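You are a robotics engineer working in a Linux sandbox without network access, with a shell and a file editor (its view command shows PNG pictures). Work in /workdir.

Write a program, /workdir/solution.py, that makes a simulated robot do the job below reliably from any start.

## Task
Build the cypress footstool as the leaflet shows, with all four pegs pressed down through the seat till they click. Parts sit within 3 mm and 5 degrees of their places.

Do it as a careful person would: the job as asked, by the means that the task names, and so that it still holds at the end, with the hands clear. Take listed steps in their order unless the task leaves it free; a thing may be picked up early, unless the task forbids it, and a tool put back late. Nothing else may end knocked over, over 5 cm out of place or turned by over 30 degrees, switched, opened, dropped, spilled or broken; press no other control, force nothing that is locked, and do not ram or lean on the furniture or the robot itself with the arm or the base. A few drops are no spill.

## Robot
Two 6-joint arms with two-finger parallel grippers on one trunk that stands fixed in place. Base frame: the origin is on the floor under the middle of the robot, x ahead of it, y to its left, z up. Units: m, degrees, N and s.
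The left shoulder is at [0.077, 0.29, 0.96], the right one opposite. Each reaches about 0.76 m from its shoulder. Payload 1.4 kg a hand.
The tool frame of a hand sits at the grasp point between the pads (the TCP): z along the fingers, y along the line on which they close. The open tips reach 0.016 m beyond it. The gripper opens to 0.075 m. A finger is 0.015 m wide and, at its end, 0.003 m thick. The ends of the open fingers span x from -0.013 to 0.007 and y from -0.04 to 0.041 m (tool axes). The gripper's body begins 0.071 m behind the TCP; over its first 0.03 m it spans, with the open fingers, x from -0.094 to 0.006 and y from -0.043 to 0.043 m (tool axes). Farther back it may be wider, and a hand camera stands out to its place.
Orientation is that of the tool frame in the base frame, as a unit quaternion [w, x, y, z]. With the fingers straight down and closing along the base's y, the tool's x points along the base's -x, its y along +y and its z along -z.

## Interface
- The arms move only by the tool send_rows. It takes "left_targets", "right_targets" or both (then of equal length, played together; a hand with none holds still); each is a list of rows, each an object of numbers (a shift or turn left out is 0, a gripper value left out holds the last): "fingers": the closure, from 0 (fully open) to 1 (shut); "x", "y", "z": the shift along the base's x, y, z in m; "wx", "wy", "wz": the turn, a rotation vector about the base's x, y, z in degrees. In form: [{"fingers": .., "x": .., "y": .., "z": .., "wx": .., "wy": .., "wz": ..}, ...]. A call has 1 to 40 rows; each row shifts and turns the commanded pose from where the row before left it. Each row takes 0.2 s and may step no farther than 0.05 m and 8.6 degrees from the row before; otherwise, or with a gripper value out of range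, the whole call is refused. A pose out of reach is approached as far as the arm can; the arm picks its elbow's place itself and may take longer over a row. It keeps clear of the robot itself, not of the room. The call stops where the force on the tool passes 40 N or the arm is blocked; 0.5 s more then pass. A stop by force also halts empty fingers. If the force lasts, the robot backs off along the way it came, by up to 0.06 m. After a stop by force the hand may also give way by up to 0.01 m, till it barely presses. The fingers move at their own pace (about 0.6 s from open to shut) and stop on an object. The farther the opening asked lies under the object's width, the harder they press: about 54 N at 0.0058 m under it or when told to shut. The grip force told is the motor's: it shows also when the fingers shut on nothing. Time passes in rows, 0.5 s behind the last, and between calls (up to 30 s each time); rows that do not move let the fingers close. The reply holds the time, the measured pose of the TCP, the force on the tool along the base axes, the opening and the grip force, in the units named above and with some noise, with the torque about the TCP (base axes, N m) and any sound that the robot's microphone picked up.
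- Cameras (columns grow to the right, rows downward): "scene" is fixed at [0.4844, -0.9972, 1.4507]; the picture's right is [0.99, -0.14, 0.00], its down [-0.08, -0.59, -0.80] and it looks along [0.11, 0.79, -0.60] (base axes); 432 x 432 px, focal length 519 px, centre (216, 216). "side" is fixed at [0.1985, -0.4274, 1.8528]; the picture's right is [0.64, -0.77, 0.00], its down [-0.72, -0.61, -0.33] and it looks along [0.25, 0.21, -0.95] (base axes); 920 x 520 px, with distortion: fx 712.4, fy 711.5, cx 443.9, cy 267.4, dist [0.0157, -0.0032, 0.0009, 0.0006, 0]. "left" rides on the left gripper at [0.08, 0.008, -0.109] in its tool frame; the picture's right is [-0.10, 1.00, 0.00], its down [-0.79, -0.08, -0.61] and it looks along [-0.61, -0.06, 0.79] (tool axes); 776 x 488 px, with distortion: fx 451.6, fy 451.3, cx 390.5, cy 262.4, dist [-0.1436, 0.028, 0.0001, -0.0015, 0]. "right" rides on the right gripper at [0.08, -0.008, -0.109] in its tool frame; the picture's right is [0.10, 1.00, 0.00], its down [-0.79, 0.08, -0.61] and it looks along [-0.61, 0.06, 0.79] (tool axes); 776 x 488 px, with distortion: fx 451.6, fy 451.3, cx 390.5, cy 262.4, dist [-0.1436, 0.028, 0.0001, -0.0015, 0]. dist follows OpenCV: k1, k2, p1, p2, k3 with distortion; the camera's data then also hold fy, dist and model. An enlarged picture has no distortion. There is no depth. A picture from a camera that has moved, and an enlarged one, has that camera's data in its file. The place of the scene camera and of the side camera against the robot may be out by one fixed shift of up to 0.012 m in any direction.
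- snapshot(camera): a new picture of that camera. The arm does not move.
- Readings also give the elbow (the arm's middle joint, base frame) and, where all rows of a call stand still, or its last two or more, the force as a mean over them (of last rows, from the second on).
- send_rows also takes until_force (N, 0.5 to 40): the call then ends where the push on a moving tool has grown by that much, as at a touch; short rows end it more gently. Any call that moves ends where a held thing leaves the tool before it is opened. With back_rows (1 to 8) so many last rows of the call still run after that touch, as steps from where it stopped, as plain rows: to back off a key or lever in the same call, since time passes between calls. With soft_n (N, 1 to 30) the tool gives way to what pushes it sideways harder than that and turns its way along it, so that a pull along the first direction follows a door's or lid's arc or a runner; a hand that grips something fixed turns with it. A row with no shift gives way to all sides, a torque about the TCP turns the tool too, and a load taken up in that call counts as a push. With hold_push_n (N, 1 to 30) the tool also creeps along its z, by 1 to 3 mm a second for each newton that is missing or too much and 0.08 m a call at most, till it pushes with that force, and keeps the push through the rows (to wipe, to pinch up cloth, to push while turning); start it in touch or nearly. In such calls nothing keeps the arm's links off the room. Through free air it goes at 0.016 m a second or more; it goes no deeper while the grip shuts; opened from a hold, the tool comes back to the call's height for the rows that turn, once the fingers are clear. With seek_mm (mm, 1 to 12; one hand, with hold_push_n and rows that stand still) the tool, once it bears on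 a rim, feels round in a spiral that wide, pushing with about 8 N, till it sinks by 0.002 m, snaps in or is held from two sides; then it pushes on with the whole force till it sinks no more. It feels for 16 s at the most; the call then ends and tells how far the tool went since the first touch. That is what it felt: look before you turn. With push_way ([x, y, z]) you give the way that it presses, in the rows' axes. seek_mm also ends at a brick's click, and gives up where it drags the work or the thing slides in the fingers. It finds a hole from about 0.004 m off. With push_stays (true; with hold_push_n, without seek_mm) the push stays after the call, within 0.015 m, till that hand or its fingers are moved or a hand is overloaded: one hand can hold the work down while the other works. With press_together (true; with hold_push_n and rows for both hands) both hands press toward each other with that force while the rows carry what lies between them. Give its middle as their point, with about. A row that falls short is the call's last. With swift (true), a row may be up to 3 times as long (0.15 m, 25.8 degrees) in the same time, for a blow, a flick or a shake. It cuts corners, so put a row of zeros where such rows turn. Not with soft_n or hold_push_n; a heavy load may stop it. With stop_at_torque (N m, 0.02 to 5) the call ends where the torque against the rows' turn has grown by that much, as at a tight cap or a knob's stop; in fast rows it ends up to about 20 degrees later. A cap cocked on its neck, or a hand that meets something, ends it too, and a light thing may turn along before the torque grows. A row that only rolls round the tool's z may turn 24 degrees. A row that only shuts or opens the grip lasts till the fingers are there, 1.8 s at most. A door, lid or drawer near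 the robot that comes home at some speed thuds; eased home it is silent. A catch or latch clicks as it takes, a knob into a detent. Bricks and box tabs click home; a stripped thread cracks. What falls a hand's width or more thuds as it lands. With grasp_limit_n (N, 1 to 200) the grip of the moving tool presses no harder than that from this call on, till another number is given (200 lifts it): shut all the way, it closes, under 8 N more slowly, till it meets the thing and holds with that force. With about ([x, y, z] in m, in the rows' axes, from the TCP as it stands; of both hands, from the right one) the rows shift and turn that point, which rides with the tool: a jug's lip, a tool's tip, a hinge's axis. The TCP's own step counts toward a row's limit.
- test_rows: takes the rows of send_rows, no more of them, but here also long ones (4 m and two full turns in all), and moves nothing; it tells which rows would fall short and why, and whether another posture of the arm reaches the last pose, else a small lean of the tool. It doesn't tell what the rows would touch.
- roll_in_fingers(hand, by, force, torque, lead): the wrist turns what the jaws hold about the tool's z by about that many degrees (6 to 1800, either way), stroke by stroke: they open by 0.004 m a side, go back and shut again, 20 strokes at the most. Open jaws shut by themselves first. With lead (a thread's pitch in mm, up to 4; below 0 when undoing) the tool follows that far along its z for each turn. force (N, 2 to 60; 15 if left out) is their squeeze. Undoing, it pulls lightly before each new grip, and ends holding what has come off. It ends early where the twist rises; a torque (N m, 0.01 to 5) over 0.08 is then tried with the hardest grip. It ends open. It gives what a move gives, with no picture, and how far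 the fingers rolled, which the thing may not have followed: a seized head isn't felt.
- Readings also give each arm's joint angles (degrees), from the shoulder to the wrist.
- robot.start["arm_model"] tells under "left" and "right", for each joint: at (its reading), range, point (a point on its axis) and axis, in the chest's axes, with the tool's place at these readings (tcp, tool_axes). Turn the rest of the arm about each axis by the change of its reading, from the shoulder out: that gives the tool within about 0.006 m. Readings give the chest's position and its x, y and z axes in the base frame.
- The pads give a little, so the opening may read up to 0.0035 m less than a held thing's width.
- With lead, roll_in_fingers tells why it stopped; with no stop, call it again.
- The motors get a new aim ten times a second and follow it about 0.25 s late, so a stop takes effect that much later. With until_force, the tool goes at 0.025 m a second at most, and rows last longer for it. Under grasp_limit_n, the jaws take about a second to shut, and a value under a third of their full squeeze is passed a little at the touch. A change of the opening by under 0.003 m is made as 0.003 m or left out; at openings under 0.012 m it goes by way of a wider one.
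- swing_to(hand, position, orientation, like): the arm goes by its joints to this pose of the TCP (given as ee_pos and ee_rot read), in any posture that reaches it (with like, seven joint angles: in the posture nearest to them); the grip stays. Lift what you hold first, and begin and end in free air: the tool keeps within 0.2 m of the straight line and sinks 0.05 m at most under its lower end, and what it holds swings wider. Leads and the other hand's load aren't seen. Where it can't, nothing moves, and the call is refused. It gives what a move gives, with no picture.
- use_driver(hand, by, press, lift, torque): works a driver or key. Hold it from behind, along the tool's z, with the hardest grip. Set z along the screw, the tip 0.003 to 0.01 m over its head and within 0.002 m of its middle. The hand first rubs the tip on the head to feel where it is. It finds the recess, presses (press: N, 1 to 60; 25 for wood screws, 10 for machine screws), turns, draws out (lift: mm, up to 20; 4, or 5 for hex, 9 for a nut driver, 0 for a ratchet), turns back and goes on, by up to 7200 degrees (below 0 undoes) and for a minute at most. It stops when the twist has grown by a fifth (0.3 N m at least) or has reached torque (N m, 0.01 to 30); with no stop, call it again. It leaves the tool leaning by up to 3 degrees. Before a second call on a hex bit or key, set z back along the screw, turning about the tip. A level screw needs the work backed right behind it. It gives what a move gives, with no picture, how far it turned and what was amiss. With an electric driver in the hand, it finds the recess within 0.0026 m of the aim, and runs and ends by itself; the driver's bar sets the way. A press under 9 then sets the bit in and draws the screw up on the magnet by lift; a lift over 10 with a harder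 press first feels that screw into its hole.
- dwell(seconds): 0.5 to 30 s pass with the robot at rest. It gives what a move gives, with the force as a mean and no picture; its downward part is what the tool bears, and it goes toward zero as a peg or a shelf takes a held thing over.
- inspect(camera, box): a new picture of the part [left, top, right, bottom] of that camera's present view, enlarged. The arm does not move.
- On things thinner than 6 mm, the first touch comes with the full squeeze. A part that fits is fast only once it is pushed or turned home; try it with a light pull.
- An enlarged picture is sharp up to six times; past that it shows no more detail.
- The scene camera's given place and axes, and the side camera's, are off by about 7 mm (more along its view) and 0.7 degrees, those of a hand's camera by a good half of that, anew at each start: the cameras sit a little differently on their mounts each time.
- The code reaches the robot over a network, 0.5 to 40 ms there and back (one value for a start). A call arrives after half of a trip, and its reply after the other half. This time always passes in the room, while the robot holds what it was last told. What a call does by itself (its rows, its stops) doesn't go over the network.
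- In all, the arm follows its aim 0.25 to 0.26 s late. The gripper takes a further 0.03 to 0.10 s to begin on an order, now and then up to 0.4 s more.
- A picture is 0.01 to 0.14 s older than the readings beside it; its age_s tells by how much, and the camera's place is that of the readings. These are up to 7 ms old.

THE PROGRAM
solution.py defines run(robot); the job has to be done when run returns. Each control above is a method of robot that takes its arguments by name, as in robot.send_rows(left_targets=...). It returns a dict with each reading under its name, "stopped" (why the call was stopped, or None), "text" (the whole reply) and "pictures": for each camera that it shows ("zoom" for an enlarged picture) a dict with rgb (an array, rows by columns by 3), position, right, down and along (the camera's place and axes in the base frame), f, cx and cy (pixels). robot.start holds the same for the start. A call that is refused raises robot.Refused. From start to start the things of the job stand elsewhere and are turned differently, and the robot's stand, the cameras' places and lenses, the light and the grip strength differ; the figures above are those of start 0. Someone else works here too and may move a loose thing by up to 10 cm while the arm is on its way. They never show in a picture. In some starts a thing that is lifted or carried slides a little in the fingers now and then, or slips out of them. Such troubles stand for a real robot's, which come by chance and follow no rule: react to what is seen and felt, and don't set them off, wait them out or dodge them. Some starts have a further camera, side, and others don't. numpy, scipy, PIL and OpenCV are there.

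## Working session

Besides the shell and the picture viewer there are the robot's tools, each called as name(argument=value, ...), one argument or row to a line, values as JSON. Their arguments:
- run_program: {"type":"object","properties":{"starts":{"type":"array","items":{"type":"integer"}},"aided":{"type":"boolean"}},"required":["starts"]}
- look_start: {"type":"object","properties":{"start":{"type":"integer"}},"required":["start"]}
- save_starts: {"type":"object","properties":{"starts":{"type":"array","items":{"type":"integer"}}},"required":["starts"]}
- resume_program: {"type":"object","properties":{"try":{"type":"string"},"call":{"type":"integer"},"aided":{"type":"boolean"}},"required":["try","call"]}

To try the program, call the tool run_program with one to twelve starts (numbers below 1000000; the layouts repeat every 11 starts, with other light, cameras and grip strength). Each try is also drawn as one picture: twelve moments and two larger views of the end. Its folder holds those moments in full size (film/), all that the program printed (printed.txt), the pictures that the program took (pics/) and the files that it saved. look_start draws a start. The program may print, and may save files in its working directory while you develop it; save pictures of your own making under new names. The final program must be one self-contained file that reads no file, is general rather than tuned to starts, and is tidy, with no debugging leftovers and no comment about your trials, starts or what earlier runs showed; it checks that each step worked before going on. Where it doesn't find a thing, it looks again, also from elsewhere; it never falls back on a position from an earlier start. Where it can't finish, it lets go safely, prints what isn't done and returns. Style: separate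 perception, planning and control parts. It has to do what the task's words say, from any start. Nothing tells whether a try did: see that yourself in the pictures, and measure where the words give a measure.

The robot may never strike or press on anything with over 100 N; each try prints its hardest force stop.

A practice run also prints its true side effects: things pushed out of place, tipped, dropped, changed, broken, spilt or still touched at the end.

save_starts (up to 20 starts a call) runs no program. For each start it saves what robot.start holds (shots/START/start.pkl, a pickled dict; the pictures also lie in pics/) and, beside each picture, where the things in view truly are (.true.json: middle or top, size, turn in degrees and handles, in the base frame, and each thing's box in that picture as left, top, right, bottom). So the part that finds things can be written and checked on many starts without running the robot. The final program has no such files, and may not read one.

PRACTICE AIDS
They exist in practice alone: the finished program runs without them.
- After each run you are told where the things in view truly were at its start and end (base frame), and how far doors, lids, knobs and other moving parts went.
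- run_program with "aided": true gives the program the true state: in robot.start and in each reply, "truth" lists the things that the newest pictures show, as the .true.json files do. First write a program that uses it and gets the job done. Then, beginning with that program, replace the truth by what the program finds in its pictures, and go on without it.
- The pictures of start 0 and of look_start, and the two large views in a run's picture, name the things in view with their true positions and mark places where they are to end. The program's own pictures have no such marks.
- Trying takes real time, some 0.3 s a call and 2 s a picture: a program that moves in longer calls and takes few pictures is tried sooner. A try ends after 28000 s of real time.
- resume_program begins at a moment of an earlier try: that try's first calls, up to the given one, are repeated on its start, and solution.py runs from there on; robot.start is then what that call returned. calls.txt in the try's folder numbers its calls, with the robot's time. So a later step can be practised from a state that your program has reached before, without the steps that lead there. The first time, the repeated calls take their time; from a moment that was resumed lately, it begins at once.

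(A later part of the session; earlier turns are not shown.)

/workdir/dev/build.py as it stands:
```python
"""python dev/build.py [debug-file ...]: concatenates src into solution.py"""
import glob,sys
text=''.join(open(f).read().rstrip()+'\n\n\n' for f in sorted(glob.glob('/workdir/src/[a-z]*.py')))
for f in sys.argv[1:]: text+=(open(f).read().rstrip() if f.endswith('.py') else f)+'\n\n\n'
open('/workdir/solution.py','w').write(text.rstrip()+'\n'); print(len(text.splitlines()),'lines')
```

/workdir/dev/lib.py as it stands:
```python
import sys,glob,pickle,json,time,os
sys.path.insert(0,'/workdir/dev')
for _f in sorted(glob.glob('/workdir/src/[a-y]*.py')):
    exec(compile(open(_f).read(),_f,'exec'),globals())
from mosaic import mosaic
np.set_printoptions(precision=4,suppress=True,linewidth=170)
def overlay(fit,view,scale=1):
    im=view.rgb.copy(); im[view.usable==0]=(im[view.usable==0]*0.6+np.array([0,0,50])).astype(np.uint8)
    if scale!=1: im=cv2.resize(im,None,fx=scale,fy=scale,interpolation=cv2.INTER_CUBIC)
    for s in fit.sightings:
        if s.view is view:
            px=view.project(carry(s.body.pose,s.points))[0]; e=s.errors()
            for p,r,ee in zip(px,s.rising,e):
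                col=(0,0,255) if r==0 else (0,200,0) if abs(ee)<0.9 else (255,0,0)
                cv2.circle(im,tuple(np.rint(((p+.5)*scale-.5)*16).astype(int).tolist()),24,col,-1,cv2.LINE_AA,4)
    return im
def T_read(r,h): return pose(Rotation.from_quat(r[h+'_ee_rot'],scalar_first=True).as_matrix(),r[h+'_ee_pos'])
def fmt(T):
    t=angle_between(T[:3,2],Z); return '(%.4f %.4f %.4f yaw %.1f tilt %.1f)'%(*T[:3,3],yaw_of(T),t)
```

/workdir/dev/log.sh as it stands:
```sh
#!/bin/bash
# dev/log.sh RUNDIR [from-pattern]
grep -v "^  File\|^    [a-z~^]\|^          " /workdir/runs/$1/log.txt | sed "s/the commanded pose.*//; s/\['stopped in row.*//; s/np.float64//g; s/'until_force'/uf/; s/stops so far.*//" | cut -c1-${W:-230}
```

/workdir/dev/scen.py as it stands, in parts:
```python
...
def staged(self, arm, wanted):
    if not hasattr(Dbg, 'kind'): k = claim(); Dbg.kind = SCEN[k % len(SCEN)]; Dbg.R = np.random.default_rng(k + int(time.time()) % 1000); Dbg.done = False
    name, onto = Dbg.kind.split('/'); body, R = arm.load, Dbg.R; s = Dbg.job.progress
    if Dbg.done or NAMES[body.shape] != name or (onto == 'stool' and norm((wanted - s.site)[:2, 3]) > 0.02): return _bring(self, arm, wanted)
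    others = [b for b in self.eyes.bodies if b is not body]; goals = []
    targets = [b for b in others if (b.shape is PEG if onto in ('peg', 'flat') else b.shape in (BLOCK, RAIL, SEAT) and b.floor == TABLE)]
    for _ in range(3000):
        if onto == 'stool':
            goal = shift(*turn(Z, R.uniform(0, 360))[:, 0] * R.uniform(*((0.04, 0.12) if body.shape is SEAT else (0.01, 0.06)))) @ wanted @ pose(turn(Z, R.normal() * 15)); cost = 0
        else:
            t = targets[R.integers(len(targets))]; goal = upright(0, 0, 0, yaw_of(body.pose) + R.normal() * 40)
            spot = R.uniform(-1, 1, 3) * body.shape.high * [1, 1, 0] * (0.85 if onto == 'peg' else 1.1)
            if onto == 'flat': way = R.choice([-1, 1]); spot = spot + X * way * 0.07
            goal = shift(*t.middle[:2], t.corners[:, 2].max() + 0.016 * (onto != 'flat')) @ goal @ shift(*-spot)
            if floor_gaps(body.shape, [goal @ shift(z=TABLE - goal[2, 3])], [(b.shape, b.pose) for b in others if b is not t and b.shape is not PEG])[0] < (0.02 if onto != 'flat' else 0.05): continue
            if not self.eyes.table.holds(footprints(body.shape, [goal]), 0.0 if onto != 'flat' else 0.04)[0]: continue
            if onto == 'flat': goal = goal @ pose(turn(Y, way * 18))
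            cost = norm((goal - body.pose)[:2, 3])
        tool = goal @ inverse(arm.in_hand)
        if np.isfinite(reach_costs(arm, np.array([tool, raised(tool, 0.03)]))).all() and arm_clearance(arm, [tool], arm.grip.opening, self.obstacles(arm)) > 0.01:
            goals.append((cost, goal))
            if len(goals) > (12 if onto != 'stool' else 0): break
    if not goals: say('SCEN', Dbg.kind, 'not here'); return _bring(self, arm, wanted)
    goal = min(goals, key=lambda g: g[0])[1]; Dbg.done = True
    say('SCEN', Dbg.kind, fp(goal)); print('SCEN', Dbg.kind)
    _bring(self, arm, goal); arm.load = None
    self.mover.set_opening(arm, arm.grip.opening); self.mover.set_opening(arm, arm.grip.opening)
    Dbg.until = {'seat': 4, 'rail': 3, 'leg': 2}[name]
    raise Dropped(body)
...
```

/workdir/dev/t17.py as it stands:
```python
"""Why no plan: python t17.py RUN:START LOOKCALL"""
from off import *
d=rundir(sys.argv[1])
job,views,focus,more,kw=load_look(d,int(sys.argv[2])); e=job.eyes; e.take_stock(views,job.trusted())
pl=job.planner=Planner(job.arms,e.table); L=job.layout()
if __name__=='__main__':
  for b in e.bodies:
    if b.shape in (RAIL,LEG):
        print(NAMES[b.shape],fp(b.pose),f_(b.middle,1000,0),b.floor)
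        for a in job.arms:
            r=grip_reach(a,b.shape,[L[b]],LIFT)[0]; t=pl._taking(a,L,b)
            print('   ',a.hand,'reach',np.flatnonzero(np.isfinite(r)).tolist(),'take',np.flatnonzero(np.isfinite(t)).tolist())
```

```bash
cd /workdir; W=150 dev/log.sh 040_start221 | sed -n '/^take/,$p' | head -48; python dev/build.py dev/debug.py dev/scen.py LAST_TROUBLE=14 LAST_CALL=1200 SCEN_TAG=4 "SCEN=['x/x']" "RESUME='/workdir/runs/039_start222/ck/move62.pkl'"
```

```text
take right rail [440.9 82.5 749.0] y111.9 t90.0  
   91 163s r n19 cmd[227.8 441.7 -203.3] 77.3d got[228.8 442.5 -202.7] F[-3 -1 -0] w62.6 g0    
 look 93 rl 0.7s R 0.90/308 d[-0.4 -0.5 -0.0] 0.2 tool l[3.0 -2.4 -1.2] 0.8 s[3 3 3] r[1.3 -3.5 -5.1] 0.7 s[5 4 5]
   94 165s r n1 cmd[-1.7 1.8 1.9] 1.0d got[-3.8 0.7 -0.9] F[0 1 1] w62.6 g0    
   95 166s r n1 cmd[1.3 0.6 1.5] 0.3d got[3.3 1.3 4.2] F[-1 -0 1] w62.6 g0    
   96 168s r n4 cmd[-15.7 35.6 -34.0] 0.2d got[-16.9 34.7 -34.4] F[0 1 0] w62.6 g0 {uf: 20.0}   
 look 97 r 0.3s R 0.78/100 d[-0.5 0.2 0.1] 0.1 tool r[0.2 -1.4 -2.3] 0.3 s[3 3 4]
   98 169s r n1 cmd[0.8 1.7 -3.1] 0.6d got[1.2 2.4 -3.8] F[2 2 -1] w62.6 g0    
   99 170s r n1 cmd[-0.2 -0.5 0.3] 0.1d got[-0.1 -0.1 -0.3] F[2 1 0] w62.6 g0    
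   100 171s r n1 cmd[-0.1 -0.5 0.4] 0.1d got[-0.3 -1.0 0.2] F[1 1 -0] w62.6 g0    
   101 173s r n1 cmd[0.0 0.0 0.0] 0.0d got[0.6 0.0 0.1] F[-0 0 0] w44.6 g5 {'grasp_limit_n': 6}   
   102 174s r n1 cmd[0.0 0.0 0.0] 0.0d got[-0.1 0.2 0.1] F[2 2 0] w43.9 g52 {'grasp_limit_n': 200}   
   103 175s r n2 cmd[-0.1 -0.1 24.9] 0.0d got[-1.2 -2.6 23.0] F[-2 -1 -1] w43.9 g51    
put_down right  
   104 184s r n40 cmd[-23.6 -160.0 186.4] 177.6d got[-21.9 -159.1 187.5] F[-0 -1 -1] w43.9 g51    
   105 190s r n25 cmd[-94.7 -293.9 -84.3] 64.6d got[-97.6 -291.9 -85.4] F[0 -1 -0] w43.9 g52    
 look 107 ri 0.7s R* 0.81/233 d[1.2 2.2 -0.7] 0.9 tool r[1.1 2.3 0.3] 1.0 s[3 4 3]
   108 192s r n2 cmd[-0.9 -5.8 -20.0] 0.8d got[0.5 -5.4 -20.2] F[-0 0 -2] w43.9 g52 {uf: 20.0}   
   109 193s r n1 cmd[-0.8 0.1 0.2] 0.1d got[-0.4 -0.5 0.0] F[1 -1 -1] w43.9 g51    
   110 196s r n14 cmd[-0.1 0.1 -13.4] 0.0d got[0.7 1.1 -5.7] F[1 -1 -1] w43.9 g52 {uf: 8} STOP in row 14 (right hand): touch  
let_go right  
   111 197s r n1 cmd[0.0 0.0 0.0] 0.0d got[-0.3 -0.5 -0.3] F[-0 -0 -0] w61.9 g0    
   112 199s r n4 cmd[-34.9 -18.8 33.9] 1.0d got[-37.1 -20.5 32.6] F[0 1 0] w61.9 g0    
 look 113 r 0.3s R 0.81/110 d[1.5 1.7 0.0] 1.1 tool r[1.5 3.5 0.6] 0.4 s[2 3 3]
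== step at call 113 199s 04:40:43
= site [480.7 -251.0 740.0] y165.3 t0.0 built 2 leg[0.2 -0.0 -0.0] y0.1 t0.0 leg[-0.2 0.0 0.0] y-0.0 t0.0   
park left    
   114 202s l n11 cmd[20.6 -158.1 -2.1] 66.6d got[21.0 -155.9 -1.0] F[0 -0 1] w74.9 g0    
 look 116 il 0.7s S 0.95/317 L 0.93/126 L 0.89/137 B 0.99/67 P 0.79/38 P 1.00/15 P 0.90/33 P 0.82/31 R 0.94/71 tool l[0.3 0.5 -1.3] 0.3 s[2 3 3]
take right rail [368.5 -378.2 854.0] y-145.1 t90.0  
   117 213s r n40 cmd[23.1 89.6 107.2] 262.8d got[25.2 90.1 106.6] F[0 -1 0] w50.0 g0    
   118 214s r n4 cmd[-1.6 -4.5 -65.3] 13.8d got[-2.6 -4.5 -62.6] F[1 0 0] w50.0 g0    
 look 120 rc 0.4s R 0.80/297 d[0.6 0.0 0.0] 0.2 tool r[0.3 1.5 -0.2] 0.5 s[3 3 3]
   121 216s r n1 cmd[-1.3 1.1 -3.4] 0.7d got[-1.4 1.1 -4.0] F[0 1 -0] w50.0 g0    
   122 219s r n4 cmd[22.2 -43.5 -32.2] 1.0d got[22.3 -42.7 -32.8] F[1 0 1] w50.0 g0 {uf: 20.0}   
 look 123 r 0.3s R 0.92/70 d[-0.4 -0.2 -0.0] 0.4 tool r[-0.1 1.5 1.1] 0.3 s[3 3 3]
   124 220s r n1 cmd[0.2 -1.8 -5.5] 0.8d got[-0.5 -1.3 -5.8] F[-0 0 0] w50.0 g0    
   125 220s r n1 cmd[0.5 -0.2 0.2] 0.1d got[0.5 -0.2 -0.5] F[0 -0 0] w50.0 g0    
   126 224s r n1 cmd[0.0 0.0 0.0] 0.0d got[0.6 0.0 0.4] F[-1 1 -0] w18.0 g6 {'grasp_limit_n': 6}   
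   127 225s r n1 cmd[0.0 0.0 0.0] 0.0d got[0.0 0.0 0.0] F[0 -0 -0] w17.3 g55 {'grasp_limit_n': 200}   
   128 226s r n2 cmd[0.2 0.1 24.7] 0.0d got[-0.1 -1.3 24.9] F[-0 -1 -1] w17.3 g56    
fit_in right   
   129 234s r n40 cmd[160.3 90.2 29.5] 148.6d got[158.2 91.6 27.4] F[2 -0 -1] w17.3 g55    
   130 236s r n4 cmd[-62.8 12.8 -1.9] 0.2d got[-61.3 12.1 -1.5] F[0 0 -1] w17.3 g55    
 look 133 rcl 0.7s R* 0.92/275 d[-3.0 1.7 -0.8] 0.3 L 0.89/388 L 0.92/457 tool r[-2.0 1.2 -1.3] 0.3 s[3 4 5]
   134 238s r n2 cmd[3.1 -0.3 -24.4] 1.3d got[3.1 -0.9 -21.8] F[-1 -1 -0] w17.3 g55 {uf: 20.0}   
 look 137 rcl 0.9s R* 0.88/305 d[-0.7 1.9 0.1] 0.3 L 0.90/416 L 0.92/425 tool r[-0.7 1.6 0.0] 0.3 s[2 2 3]
   138 241s r n2 cmd[0.4 -0.9 -27.4] 0.7d got[-0.9 0.0 -28.3] F[-1 0 0] w17.3 g55 {uf: 20.0}   
3392 lines
```

View /workdir/runs/040_start221/film.png

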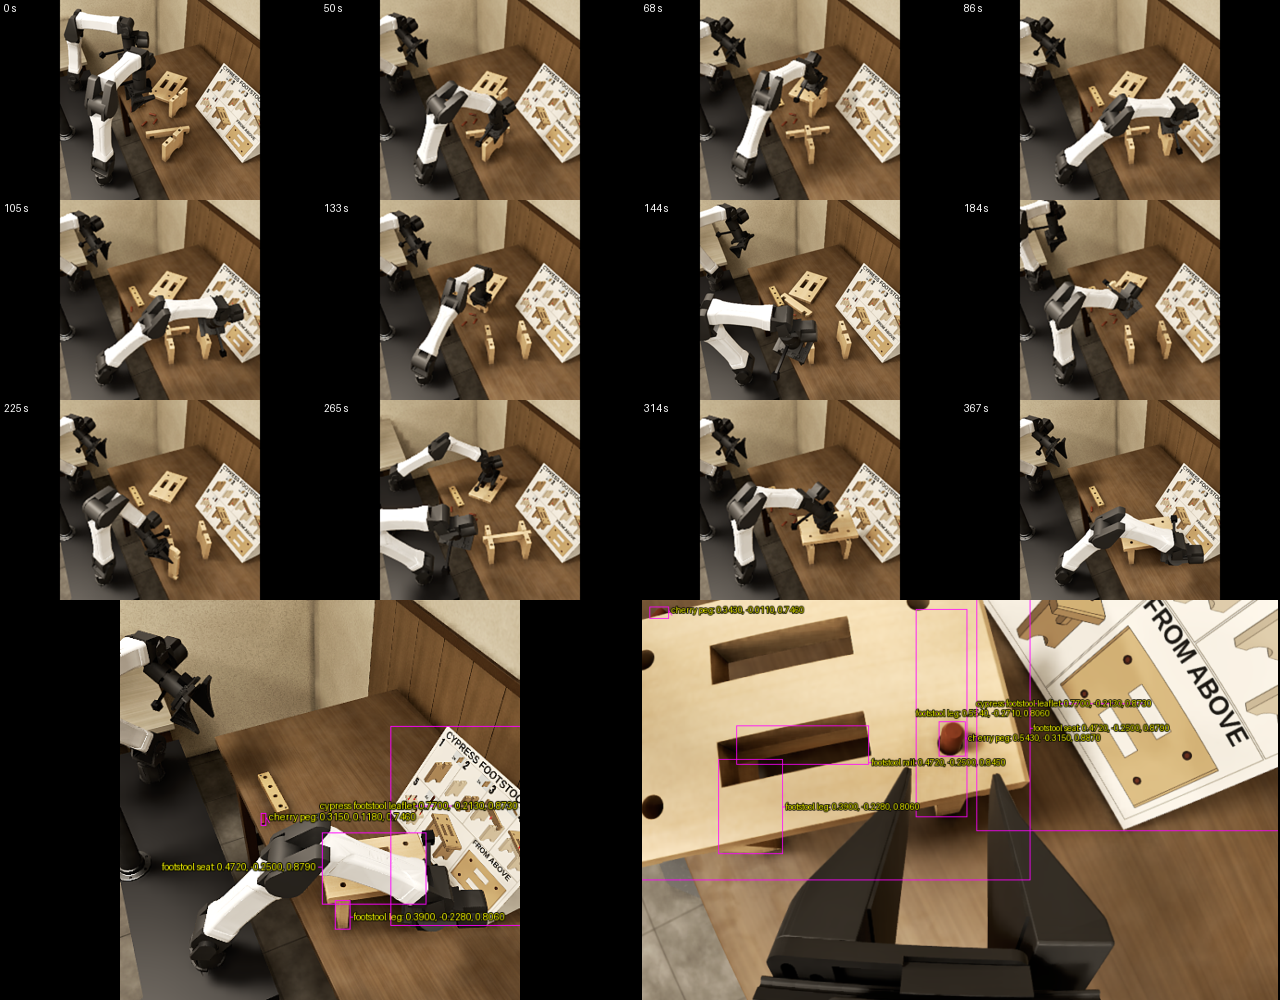

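```bash
cd /workdir && for s in 212 218 214 215 219 223; do echo "--- $s"; W=140 dev/log.sh 039_start$s | grep -B5 "TROUBLE" | grep -v "^--" | awk '/TROUBLE/{print prev2; print prev; print; next} {prev2=prev; prev=$0}' | grep -v "staged" | grep -v "w[0-9.]* g0 *$" | cut -c1-140; done
```

```text
--- 212
 look 117 lr 1.5s l 0.43/71 S 0.25/607 p 0.00/40 p 0.00/23 tool
 look 117 lr 1.5s l 0.38/51 S 0.39/569 p 0.00/38 p 0.00/40 tool
!! TROUBLE at 117 the seat is not where it was expected < transfer take grasp look
 look 157 l 1.6s S 0.21/211 p 0.00/7 tool l[0.2 -2.9 -1.1] 0.2 s[4 4 5]
 look 157 l 1.5s S 0.21/210 p 0.00/7 tool l[0.3 -2.4 -1.1] 0.3 s[4 4 5]
!! TROUBLE at 157 the seat is not where it was expected < transfer put_down look
 look 202 il 0.7s B 0.84/92 P 1.00/16 P 0.86/31 P 1.00/15 P 0.00/15 S 0.94/425 tool
!! TROUBLE at 202 the peg is not where it was < glance
--- 218
 look 204 lr 3.1s S 0.13/580 p 0.06/29 tool r[-1.1 -0.3 1.0] 0.4 s[2 2 3]
 look 204 lr 2.6s S 0.17/578 p 0.06/32 tool r[-1.4 -0.4 1.1] 0.5 s[2 2 3]
!! TROUBLE at 204 the seat is not where it was expected < transfer take grasp look
 look 247 il 0.8s B 1.00/38 P 1.00/10 P 1.00/9 P 0.76/10 P 0.00/9 S 0.95/331 tool l[0.4 0.3 -0.7] 0.3 s[2 2 3]
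!! TROUBLE at 247 the peg is not where it was < glance
--- 214
 look 141 lr 0.7s S 0.93/503 d[0.5 -0.3 -0.0] 0.1 l 0.65/97 tool l[-5.6 3.0 -5.7] 0.5 s[4 6 7]
!! TROUBLE at 141 the left arm cannot reach its aim < transfer take grasp settle slide reading_for
--- 215
   168 252s r n1 cmd[0.0 0.0 0.0] 0.0d got[-0.4 0.3 -1.0] F[-0 -1 0] w18.0 g6 {'grasp_limit_n': 6}   
   169 253s r n1 cmd[0.0 0.0 0.0] 0.0d got[0.3 0.1 0.1] F[1 2 -1] w17.4 g56 {'grasp_limit_n': 200}   
!! TROUBLE at 169 the right arm cannot reach its aim < transfer take settle slide reading_for
 look 188 rl 1.6s R 0.50/288 d[0.6 1.5 0.1] 0.3 tool l[-1.1 0.3 0.6] 0.3 s[2 2 3] r[-0.3 -0.4 -0.5] 0.3 s[3 3 4]
 look 188 rl 1.4s R 0.50/290 d[1.1 3.3 -0.0] 0.6 tool l[-1.0 0.3 0.8] 0.3 s[2 2 3] r[-0.3 -0.4 -0.5] 0.3 s[3 3 4]
!! TROUBLE at 188 the rail is not where it was expected < transfer take grasp look
--- 219
 look 45 rlc 0.8s L* 0.32/209 d[-1.1 -0.4 -8.8] 2.1 L 0.86/367 d[-0.1 0.5 0.1] 0.1 tool r[-1.3 -0.6 -0.6] 0.1 s[4 4 5]
 look 45 rcl 0.6s L* 0.37/196 d[-13.7 -3.7 -17.3] 5.3 L 0.86/367 d[-0.1 0.5 0.1] 0.1 tool r[-1.3 -0.6 -0.6] 0.1 s[4 4 5]
!! TROUBLE at 45 the leg is not where it was expected < transfer fit_in look
 look 112 iclr 1.5s S 0.94/450 L 0.96/226 L 0.88/135 B 0.95/239 P 1.00/45 P 0.98/48 P 1.00/23 P 0.96/28 R 0.87/170 tool
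= site [419.7 -200.4 740.0] y105.1 t0.0 built 2 leg[0.0 -0.0 -0.0] y-0.0 t0.0 leg[-0.0 -0.0 0.0] y0.0 t0.0   
!! TROUBLE at 112 no hand can bring the rail to its place < next_move plan
park right   
 look 116 iclr 1.7s S 0.94/451 L 0.96/226 L 0.88/136 B 0.95/238 P 1.00/45 P 0.99/48 P 1.00/23 P 0.99/28 R 0.87/170 tool
!! TROUBLE at 116 there is no place to build that the arms can serve < review review choose_site
 look 120 iclr 0.8s S 0.94/451 L 0.97/226 L 0.88/136 B 0.94/239 R 0.87/170 tool
 look 120 iclr 1.6s S 0.94/451 L 0.97/226 L 0.88/136 B 0.94/239 R 0.87/170 P 1.00/45 P 0.98/48 P 1.00/23 P 0.96/28 tool
!! TROUBLE at 120 there is no place to build that the arms can serve < review review choose_site
--- 223
 look 48 rlc 0.9s L* 0.51/355 d[-4.6 3.8 -1.5] 0.5 L 0.91/468 tool r[-1.7 2.4 -0.7] 0.3 s[4 5 5]
 look 48 rcl 0.7s L* 0.51/359 d[-4.6 3.8 -1.8] 0.5 L 0.92/470 tool r[-1.6 2.4 -0.5] 0.2 s[4 5 5]
!! TROUBLE at 48 the leg is not where it was expected < transfer fit_in look
 look 122 r 0.5s R 0.40/89 tool r[1.5 -2.1 -0.7] 0.3 s[3 2 3]
 look 122 r 0.3s R 0.40/89 tool r[1.5 -2.1 -0.7] 0.3 s[3 2 3]
!! TROUBLE at 122 the rail is not where it was expected < transfer take grasp look
```

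```bash
cd /workdir && W=150 dev/log.sh 039_start219 | sed -n '/^   3[3-9] /,/^   5[0-9] /p' | head -24;  W=150 dev/log.sh 039_start223 | sed -n '/^   4[0-9] /,/^   5[5-9] /p' | head -24; cd dev; export OMP_NUM_THREADS=1; W=520 C=3 python off.py 39:219 45; cp ../view/m1.png ../view/m2.png; W=520 C=3 python off.py 39:223 48; python -c "
import cv2,numpy as np
a,b=cv2.imread('/workdir/view/m2.png'),cv2.imread('/workdir/view/m1.png'); w=max(a.shape[1],b.shape[1])
cv2.imwrite('/workdir/view/m1.png',np.vstack([cv2.copyMakeBorder(x,0,0,0,w-x.shape[1],0) for x in (a,b)]))"
```

```text
   35 69s r n1 cmd[1.7 -1.8 -7.8] 0.7d got[2.0 -1.4 -7.0] F[-2 -2 -0] w54.6 g0    
   36 73s r n6 cmd[56.9 -8.5 -63.3] 0.3d got[57.2 -9.1 -64.4] F[-3 -2 -0] w54.6 g0 {uf: 20.0}   
 look 37 r 0.5s L 0.58/68 d[0.7 0.3 0.0] 0.2 tool r[-1.6 1.4 -1.5] 0.3 s[3 4 5]
   38 75s r n1 cmd[1.9 -0.8 -3.5] 0.6d got[1.3 -0.3 -3.8] F[-2 -2 1] w54.6 g0    
   39 78s r n1 cmd[0.0 0.0 0.0] 0.0d got[0.0 -0.2 -0.7] F[-1 -0 -0] w21.8 g8 {'grasp_limit_n': 6}   
   40 79s r n1 cmd[0.0 0.0 0.0] 0.0d got[0.3 -0.3 -0.1] F[-2 -1 1] w21.5 g56 {'grasp_limit_n': 200}   
   41 80s r n2 cmd[-0.0 -0.0 25.0] 0.0d got[-1.0 0.0 23.9] F[2 2 0] w22.6 g0    
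fit_in right   
   42 88s r n35 cmd[-79.9 -353.4 3.3] 22.7d got[-82.6 -352.7 3.0] F[-1 1 -1] w21.2 g57    
 look 45 rlc 0.8s L* 0.32/209 d[-1.1 -0.4 -8.8] 2.1 L 0.86/367 d[-0.1 0.5 0.1] 0.1 tool r[-1.3 -0.6 -0.6] 0.1 s[4 4 5]
 look 45 rcl 0.6s L* 0.37/196 d[-13.7 -3.7 -17.3] 5.3 L 0.86/367 d[-0.1 0.5 0.1] 0.1 tool r[-1.3 -0.6 -0.6] 0.1 s[4 4 5]
!! TROUBLE at 45 the leg is not where it was expected < transfer fit_in look
== step at call 45 88s 04:12:00
withdraw left 
withdraw right 
survey 
park left   
   46 91s l n6 cmd[19.5 78.6 2.6] 29.6d got[18.5 77.0 3.2] F[1 1 1] w75.0 g0    
 look 50 iclr 3.1s S 0.92/408 L 0.89/184 B 0.95/238 R 0.95/194 P 1.00/45 P 0.99/48 P 1.00/23 P 0.98/28 tool l[0.2 0.1 0.5] 0.4 s[3 3 3] r[-2.0 -0.1 -0
put_down right  
   51 104s r n38 cmd[85.5 353.7 23.2] 22.0d got[87.5 353.4 22.6] F[-3 -2 -1] w21.2 g58    
   40 76s r n1 cmd[-0.5 -0.3 0.3] 0.1d got[0.0 -0.5 -0.1] F[4 2 0] w54.6 g0    
   41 76s r n1 cmd[-0.5 -0.0 0.4] 0.1d got[-1.2 -0.4 -0.6] F[3 1 0] w54.6 g0    
   42 79s r n1 cmd[0.0 0.0 0.0] 0.0d got[-0.5 0.5 -0.2] F[-2 -2 -1] w22.0 g7 {'grasp_limit_n': 6}   
   43 80s r n1 cmd[0.0 0.0 0.0] 0.0d got[0.0 -0.3 0.0] F[-0 -0 -1] w21.6 g51 {'grasp_limit_n': 200}   
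   44 81s r n2 cmd[0.1 0.1 25.0] 0.0d got[-0.2 0.1 23.8] F[2 1 -1] w22.9 g0    
fit_in right   
   45 88s r n26 cmd[-59.6 -201.0 3.9] 17.9d got[-61.1 -200.6 3.9] F[1 0 -1] w21.6 g52    
 look 48 rlc 0.9s L* 0.51/355 d[-4.6 3.8 -1.5] 0.5 L 0.91/468 tool r[-1.7 2.4 -0.7] 0.3 s[4 5 5]
 look 48 rcl 0.7s L* 0.51/359 d[-4.6 3.8 -1.8] 0.5 L 0.92/470 tool r[-1.6 2.4 -0.5] 0.2 s[4 5 5]
!! TROUBLE at 48 the leg is not where it was expected < transfer fit_in look
== step at call 48 88s 04:12:13
withdraw left 
withdraw right 
survey 
park left   
   49 91s l n6 cmd[21.7 77.9 4.4] 27.8d got[21.3 78.2 4.8] F[-1 -0 0] w75.0 g0    
 look 53 iclr 3.1s S 0.94/362 L 0.87/174 B 0.91/186 R 0.92/198 P 1.00/39 P 1.00/17 P 0.87/32 P 1.00/23 tool l[-0.6 -0.9 0.8] 0.3 s[3 3 3] r[-1.8 2.0 -
put_down right  
   54 100s r n25 cmd[65.3 200.6 22.5] 17.6d got[66.3 199.4 22.2] F[-2 -2 -1] w21.6 g53    
 look 56 rl 0.6s L* 0.87/229 d[-0.9 0.1 -3.6] 0.3 tool r[-0.7 0.6 -3.5] 0.4 s[4 5 6]
   57 103s r n5 cmd[-1.7 2.2 -23.1] 0.3d got[-2.0 0.8 -24.0] F[1 1 -2] w21.6 g53 {uf: 20.0}   
```

View /workdir/view/m1.png

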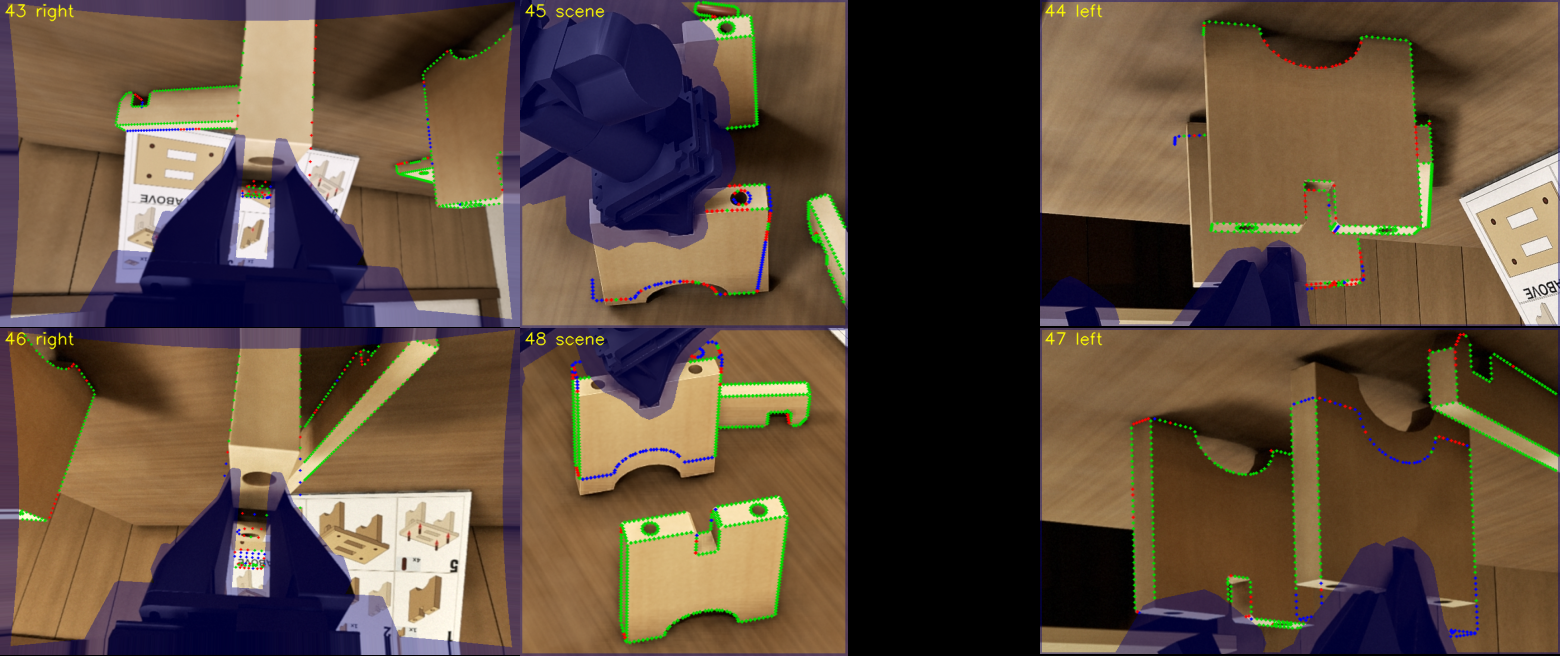

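```bash
cd /workdir && sed -i "s/if onto == 'flat': goal = goal @ pose(turn(Y, way \* 18))/if onto == 'flat': goal = goal @ pose(turn(Y, way * 18)) if body.shape is LEG else raised(goal, 0.004) @ pose(turn(X, way * 32))/" dev/scen.py && grep -n "way \* 18" dev/scen.py | cut -c1-80 && python dev/build.py dev/debug.py dev/scen.py LAST_TROUBLE=14 LAST_CALL=1200 SCEN_TAG=5 "SCEN=['rail/flat']"
```

```text
23:            if onto == 'flat': goal = goal @ pose(turn(Y, way * 18)) if body.
3389 lines
```

run_program(
  starts=[224,225,226,227,228,229,230,233],
)

```text
start 224: the program ran to its end; ended at 447 s after 292 calls; force stops 0; side effects: none; picture: runs/041_start224/film.png
truly, at the start (base frame, m): footstool leg middle [0.609, -0.03, 0.806], turned -61.0 degrees; footstool leg middle [0.461, -0.398, 0.806], turned -93.0 degrees; footstool rail middle [0.486, -0.144, 0.762], turned -160.0 degrees; footstool seat middle [0.693, 0.19, 0.751], turned -112.0 degrees; cherry peg middle [0.478, 0.222, 0.746], turned 13.0 degrees; cherry peg middle [0.524, 0.11, 0.746], turned 15.0 degrees; cherry peg middle [0.477, -0.048, 0.746], turned -76.0 degrees; cherry peg middle [0.655, -0.192, 0.746], turned 56.0 degrees
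truly, at the end (base frame, m): footstool leg middle [0.438, -0.076, 0.806], turned -59.0 degrees; footstool leg middle [0.524, -0.223, 0.806], turned -60.0 degrees; footstool rail middle [0.481, -0.15, 0.845], turned -59.0 degrees; footstool seat middle [0.48, -0.15, 0.879], turned 120.0 degrees; cherry peg middle [0.48, 0.359, 0.746], turned -69.0 degrees; cherry peg middle [0.53, 0.056, 0.746], turned -90.0 degrees; cherry peg middle [0.58, -0.438, 0.746], turned 138.0 degrees; cherry peg middle [0.505, 0.093, 0.746], turned 92.0 degrees; cypress footstool leaflet middle [0.867, -0.206, 0.873], turned -84.0 degrees
Looking again: the right arm cannot reach its aim.
SCEN rail/flat
Looking again: the rail slipped out of the fingers.
calls 292 clock 446.7

start 225: the program ran to its end; ended at 290 s after 205 calls; force stops 0; side effects: none; picture: runs/041_start225/film.png
truly, at the start (base frame, m): footstool leg middle [0.559, 0.034, 0.806], turned -86.0 degrees; footstool leg middle [0.402, -0.251, 0.806], turned -67.0 degrees; footstool rail middle [0.606, -0.113, 0.762], turned 143.0 degrees; footstool seat middle [0.564, 0.271, 0.751], turned 81.0 degrees; cherry peg middle [0.471, 0.086, 0.746], turned -57.0 degrees; cherry peg middle [0.357, 0.032, 0.746], turned 174.0 degrees; cherry peg middle [0.382, 0.084, 0.746], turned -62.0 degrees; cherry peg middle [0.413, 0.304, 0.746], turned 171.0 degrees
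truly, at the end (base frame, m): footstool leg middle [0.403, -0.102, 0.806], turned -60.0 degrees; footstool leg middle [0.489, -0.248, 0.806], turned -60.0 degrees; footstool rail middle [0.447, -0.175, 0.845], turned 121.0 degrees; footstool seat middle [0.446, -0.175, 0.879], turned -59.0 degrees; cherry peg middle [0.45, -0.271, 0.887], turned -99.0 degrees; cherry peg middle [0.357, 0.032, 0.746], turned 174.0 degrees; cherry peg middle [0.382, 0.084, 0.746], turned -62.0 degrees; cherry peg middle [0.413, 0.304, 0.746], turned 171.0 degrees; cypress footstool leaflet middle [0.843, -0.152, 0.873], turned -97.0 degrees
Looking again: the left arm cannot reach its aim.
calls 205 clock 289.7

start 226: the program ran to its end; ended at 234 s after 126 calls; force stops 0; side effects: none; picture: runs/041_start226/film.png
truly, at the start (base frame, m): footstool leg middle [0.576, 0.153, 0.806], turned -79.0 degrees; footstool leg middle [0.576, -0.06, 0.806], turned -80.0 degrees; footstool rail middle [0.491, -0.221, 0.762], turned -167.0 degrees; footstool seat middle [0.619, 0.396, 0.751], turned 137.0 degrees; cherry peg middle [0.437, 0.272, 0.746], turned 163.0 degrees; cherry peg middle [0.356, 0.081, 0.746], turned 122.0 degrees; cherry peg middle [0.435, 0.494, 0.746], turned 144.0 degrees; cherry peg middle [0.421, 0.375, 0.746], turned -106.0 degrees
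truly, at the end (base frame, m): footstool leg middle [0.484, 0.037, 0.806], turned -90.0 degrees; footstool leg middle [0.483, -0.133, 0.806], turned -90.0 degrees; footstool rail middle [0.318, 0.03, 0.755], turned -91.0 degrees; footstool seat middle [0.619, 0.396, 0.751], turned 137.0 degrees; cherry peg middle [0.437, 0.272, 0.746], turned 163.0 degrees; cherry peg middle [0.356, 0.083, 0.746], turned 119.0 degrees; cherry peg middle [0.435, 0.494, 0.746], turned 144.0 degrees; cherry peg middle [0.421, 0.375, 0.746], turned -106.0 degrees
SCEN rail/flat
Looking again: the rail slipped out of the fingers.
Looking again: no hand can bring the rail to its place.
Looking again: there is no place to build that the arms can serve.
Looking again: there is no place to build that the arms can serve.
Giving up: there is no place to build that the arms can serve.
Not done: the first leg, the second leg, the rail, the seat, 4 of the 4 pegs.
calls 126 clock 174.8

start 227: the program ran to its end; ended at 343 s after 152 calls; force stops 0; side effects: none; picture: runs/041_start227/film.png
truly, at the start (base frame, m): footstool leg middle [0.54, 0.049, 0.806], turned -119.0 degrees; footstool leg middle [0.469, -0.248, 0.806], turned -91.0 degrees; footstool rail middle [0.505, -0.387, 0.762], turned -17.0 degrees; footstool seat middle [0.613, 0.226, 0.751], turned -178.0 degrees; cherry peg middle [0.315, 0.247, 0.746], turned -144.0 degrees; cherry peg middle [0.386, 0.105, 0.746], turned -38.0 degrees; cherry peg middle [0.509, -0.079, 0.746], turned 160.0 degrees; cherry peg middle [0.393, -0.02, 0.746], turned 146.0 degrees
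truly, at the end (base frame, m): footstool leg middle [0.411, -0.108, 0.806], turned -74.0 degrees; footstool leg middle [0.457, -0.271, 0.806], turned -74.0 degrees; footstool rail middle [0.503, -0.436, 0.756], turned 14.0 degrees; footstool seat middle [0.613, 0.226, 0.751], turned -178.0 degrees; cherry peg middle [0.315, 0.247, 0.746], turned -144.0 degrees; cherry peg middle [0.386, 0.105, 0.746], turned -38.0 degrees; cherry peg middle [0.452, -0.429, 0.746], turned 91.0 degrees; cherry peg middle [0.393, -0.02, 0.746], turned 146.0 degrees
SCEN rail/flat
Looking again: the rail slipped out of the fingers.
Looking again: no hand can bring the rail to its place.
Looking again: there is no place to build that the arms can serve.
Looking again: there is no place to build that the arms can serve.
Giving up: there is no place to build that the arms can serve.
Not done: the first leg, the second leg, the rail, the seat, 4 of the 4 pegs.
calls 152 clock 343.0

start 228: the program ran to its end; ended at 244 s after 165 calls; force stops 0; side effects: none; picture: runs/041_start228/film.png
truly, at the start (base frame, m): footstool leg middle [0.522, 0.123, 0.806], turned -91.0 degrees; footstool leg middle [0.496, -0.175, 0.806], turned -105.0 degrees; footstool rail middle [0.574, 0.019, 0.762], turned -168.0 degrees; footstool seat middle [0.663, 0.288, 0.751], turned -157.0 degrees; cherry peg middle [0.476, 0.226, 0.746], turned -14.0 degrees; cherry peg middle [0.318, 0.235, 0.746], turned -35.0 degrees; cherry peg middle [0.401, 0.047, 0.746], turned -136.0 degrees; cherry peg middle [0.35, 0.159, 0.746], turned -145.0 degrees
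truly, at the end (base frame, m): footstool leg middle [0.419, -0.086, 0.806], turned -75.0 degrees; footstool leg middle [0.464, -0.25, 0.806], turned -75.0 degrees; footstool rail middle [0.441, -0.168, 0.845], turned -75.0 degrees; footstool seat middle [0.44, -0.169, 0.879], turned 105.0 degrees; cherry peg middle [0.476, 0.226, 0.746], turned -14.0 degrees; cherry peg middle [0.318, 0.235, 0.746], turned -35.0 degrees; cherry peg middle [0.397, 0.043, 0.746], turned -136.0 degrees; cherry peg middle [0.35, 0.159, 0.746], turned -145.0 degrees; cypress footstool leaflet middle [0.84, -0.121, 0.873], turned -98.0 degrees
SCEN rail/flat
Looking again: the rail slipped out of the fingers.
calls 165 clock 243.4

start 229: the program ran to its end; ended at 294 s after 154 calls; force stops 0; side effects: none; picture: runs/041_start229/film.png
truly, at the start (base frame, m): footstool leg middle [0.536, 0.069, 0.806], turned -85.0 degrees; footstool leg middle [0.39, -0.169, 0.806], turned -70.0 degrees; footstool rail middle [0.562, -0.226, 0.762], turned -68.0 degrees; footstool seat middle [0.662, 0.282, 0.751], turned -37.0 degrees; cherry peg middle [0.323, 0.106, 0.746], turned -146.0 degrees; cherry peg middle [0.425, 0.284, 0.746], turned -6.0 degrees; cherry peg middle [0.404, 0.034, 0.746], turned -62.0 degrees; cherry peg middle [0.392, -0.056, 0.746], turned -132.0 degrees
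truly, at the end (base frame, m): footstool leg middle [0.434, -0.064, 0.806], turned -75.0 degrees; footstool leg middle [0.479, -0.227, 0.806], turned -75.0 degrees; footstool rail middle [0.505, 0.118, 0.755], turned -58.0 degrees; footstool seat middle [0.662, 0.282, 0.751], turned -37.0 degrees; cherry peg middle [0.323, 0.106, 0.746], turned -146.0 degrees; cherry peg middle [0.425, 0.284, 0.746], turned -6.0 degrees; cherry peg middle [0.404, 0.034, 0.746], turned -62.0 degrees; cherry peg middle [0.507, 0.184, 0.746], turned 128.0 degrees
SCEN rail/flat
Looking again: the rail slipped out of the fingers.
Looking again: no hand can bring the rail to its place.
Looking again: there is no place to build that the arms can serve.
Looking again: there is no place to build that the arms can serve.
Giving up: there is no place to build that the arms can serve.
Not done: the first leg, the second leg, the rail, the seat, 4 of the 4 pegs.
calls 154 clock 233.7

start 230: the program ran to its end; ended at 395 s after 232 calls; force stops 0; side effects: none; picture: runs/041_start230/film.png
truly, at the start (base frame, m): footstool leg middle [0.521, 0.057, 0.806], turned -98.0 degrees; footstool leg middle [0.422, -0.21, 0.806], turned -88.0 degrees; footstool rail middle [0.588, -0.306, 0.762], turned 120.0 degrees; footstool seat middle [0.606, 0.213, 0.751], turned 170.0 degrees; cherry peg middle [0.388, 0.178, 0.746], turned 103.0 degrees; cherry peg middle [0.403, 0.287, 0.746], turned -136.0 degrees; cherry peg middle [0.312, 0.377, 0.746], turned 170.0 degrees; cherry peg middle [0.406, 0.007, 0.746], turned 15.0 degrees
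truly, at the end (base frame, m): footstool leg middle [0.453, 0.076, 0.806], turned -91.0 degrees; footstool leg middle [0.452, -0.093, 0.806], turned -91.0 degrees; footstool rail middle [0.453, -0.008, 0.845], turned -91.0 degrees; footstool seat middle [0.453, -0.009, 0.879], turned 89.0 degrees; cherry peg middle [0.388, 0.178, 0.746], turned 103.0 degrees; cherry peg middle [0.403, 0.287, 0.746], turned -136.0 degrees; cherry peg middle [0.312, 0.377, 0.746], turned 170.0 degrees; cherry peg middle [0.435, -0.108, 0.746], turned -61.0 degrees; cypress footstool leaflet middle [0.799, -0.201, 0.873], turned -90.0 degrees
SCEN rail/flat
Looking again: the rail slipped out of the fingers.
calls 232 clock 394.7

start 233: the program ran to its end; ended at 363 s after 172 calls; force stops 0; side effects: none; picture: runs/041_start233/film.png
truly, at the start (base frame, m): footstool leg middle [0.593, 0.04, 0.806], turned -109.0 degrees; footstool leg middle [0.503, -0.146, 0.806], turned -62.0 degrees; footstool rail middle [0.586, -0.267, 0.762], turned -155.0 degrees; footstool seat middle [0.557, 0.342, 0.751], turned -45.0 degrees; cherry peg middle [0.538, 0.144, 0.746], turned 24.0 degrees; cherry peg middle [0.394, -0.002, 0.746], turned -38.0 degrees; cherry peg middle [0.453, -0.008, 0.746], turned -53.0 degrees; cherry peg middle [0.396, -0.159, 0.746], turned -46.0 degrees
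truly, at the end (base frame, m): footstool leg middle [0.449, 0.057, 0.806], turned -75.0 degrees; footstool leg middle [0.493, -0.107, 0.806], turned -75.0 degrees; footstool rail middle [0.544, -0.272, 0.755], turned -88.0 degrees; footstool seat middle [0.557, 0.342, 0.751], turned -45.0 degrees; cherry peg middle [0.538, 0.144, 0.746], turned 24.0 degrees; cherry peg middle [0.576, -0.211, 0.746], turned -69.0 degrees; cherry peg middle [0.58, -0.361, 0.746], turned -48.0 degrees; cherry peg middle [0.396, -0.159, 0.746], turned -46.0 degrees
SCEN rail/flat
Looking again: the rail slipped out of the fingers.
Looking again: no hand can bring the rail to its place.
Looking again: there is no place to build that the arms can serve.
Looking again: there is no place to build that the arms can serve.
Giving up: there is no place to build that the arms can serve.
Not done: the first leg, the second leg, the rail, the seat, 4 of the 4 pegs.
calls 172 clock 363.2
```

```bash
cd /workdir; for s in 226 227 229 233; do W=150 dev/log.sh 041_start$s | grep -E "TROUBLE at [0-9]+ no hand" | cut -c1-40; done; cd dev; sed -i 's/if b.shape in (RAIL,LEG):/if b.shape is RAIL or b.shape is LEG and b.pose[2,2]<0.9:/' t17.py; export OMP_NUM_THREADS=1; for s in 226 227 229 233; do c=$(grep -oE "TROUBLE at [0-9]+ no hand" ../runs/041_start$s/log.txt | head -1 | awk '{print $3}'); echo $s $c; python t17.py 41:$s $c; done; cd ..; python - <<'E'
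import cv2,glob,numpy as np
ims=[]
for s in (226,227,229,233):
    fs=sorted(glob.glob(f'runs/041_start{s}/pics/*side.png')) or sorted(glob.glob(f'runs/041_start{s}/pics/*scene.png'))
    a=cv2.imread(fs[-1]); a=cv2.resize(a,None,fx=420/a.shape[0],fy=420/a.shape[0]); ims.append(cv2.copyMakeBorder(a,0,0,0,760-a.shape[1],0))
cv2.imwrite('view/m1.png',np.vstack([np.hstack(ims[:2]),np.hstack(ims[2:])]))
E
```

```text
!! TROUBLE at 118 no hand can bring the 
!! TROUBLE at 105 no hand can bring the 
!! TROUBLE at 146 no hand can bring the 
!! TROUBLE at 126 no hand can bring the 
226 118
rail [336.7 28.7 761.0] y-90.7 t106.5 [315 29 755] None
    left reach [4, 5, 6, 7] take []
    right reach [0, 1, 2, 3] take []
227 105
rail [513.7 -470.0 748.1] y-166.2 t71.4 [509 -450 755] None
    left reach [] take []
    right reach [1, 2, 3] take []
229 146
rail [527.3 126.4 761.1] y-57.7 t105.9 [509 115 755] None
    left reach [4, 5, 6, 7] take []
    right reach [] take []
233 126
rail [572.4 -272.5 762.3] y-87.7 t108.8 [551 -273 755] None
    left reach [] take []
    right reach [0, 1, 2, 3, 4, 5, 6] take []
```

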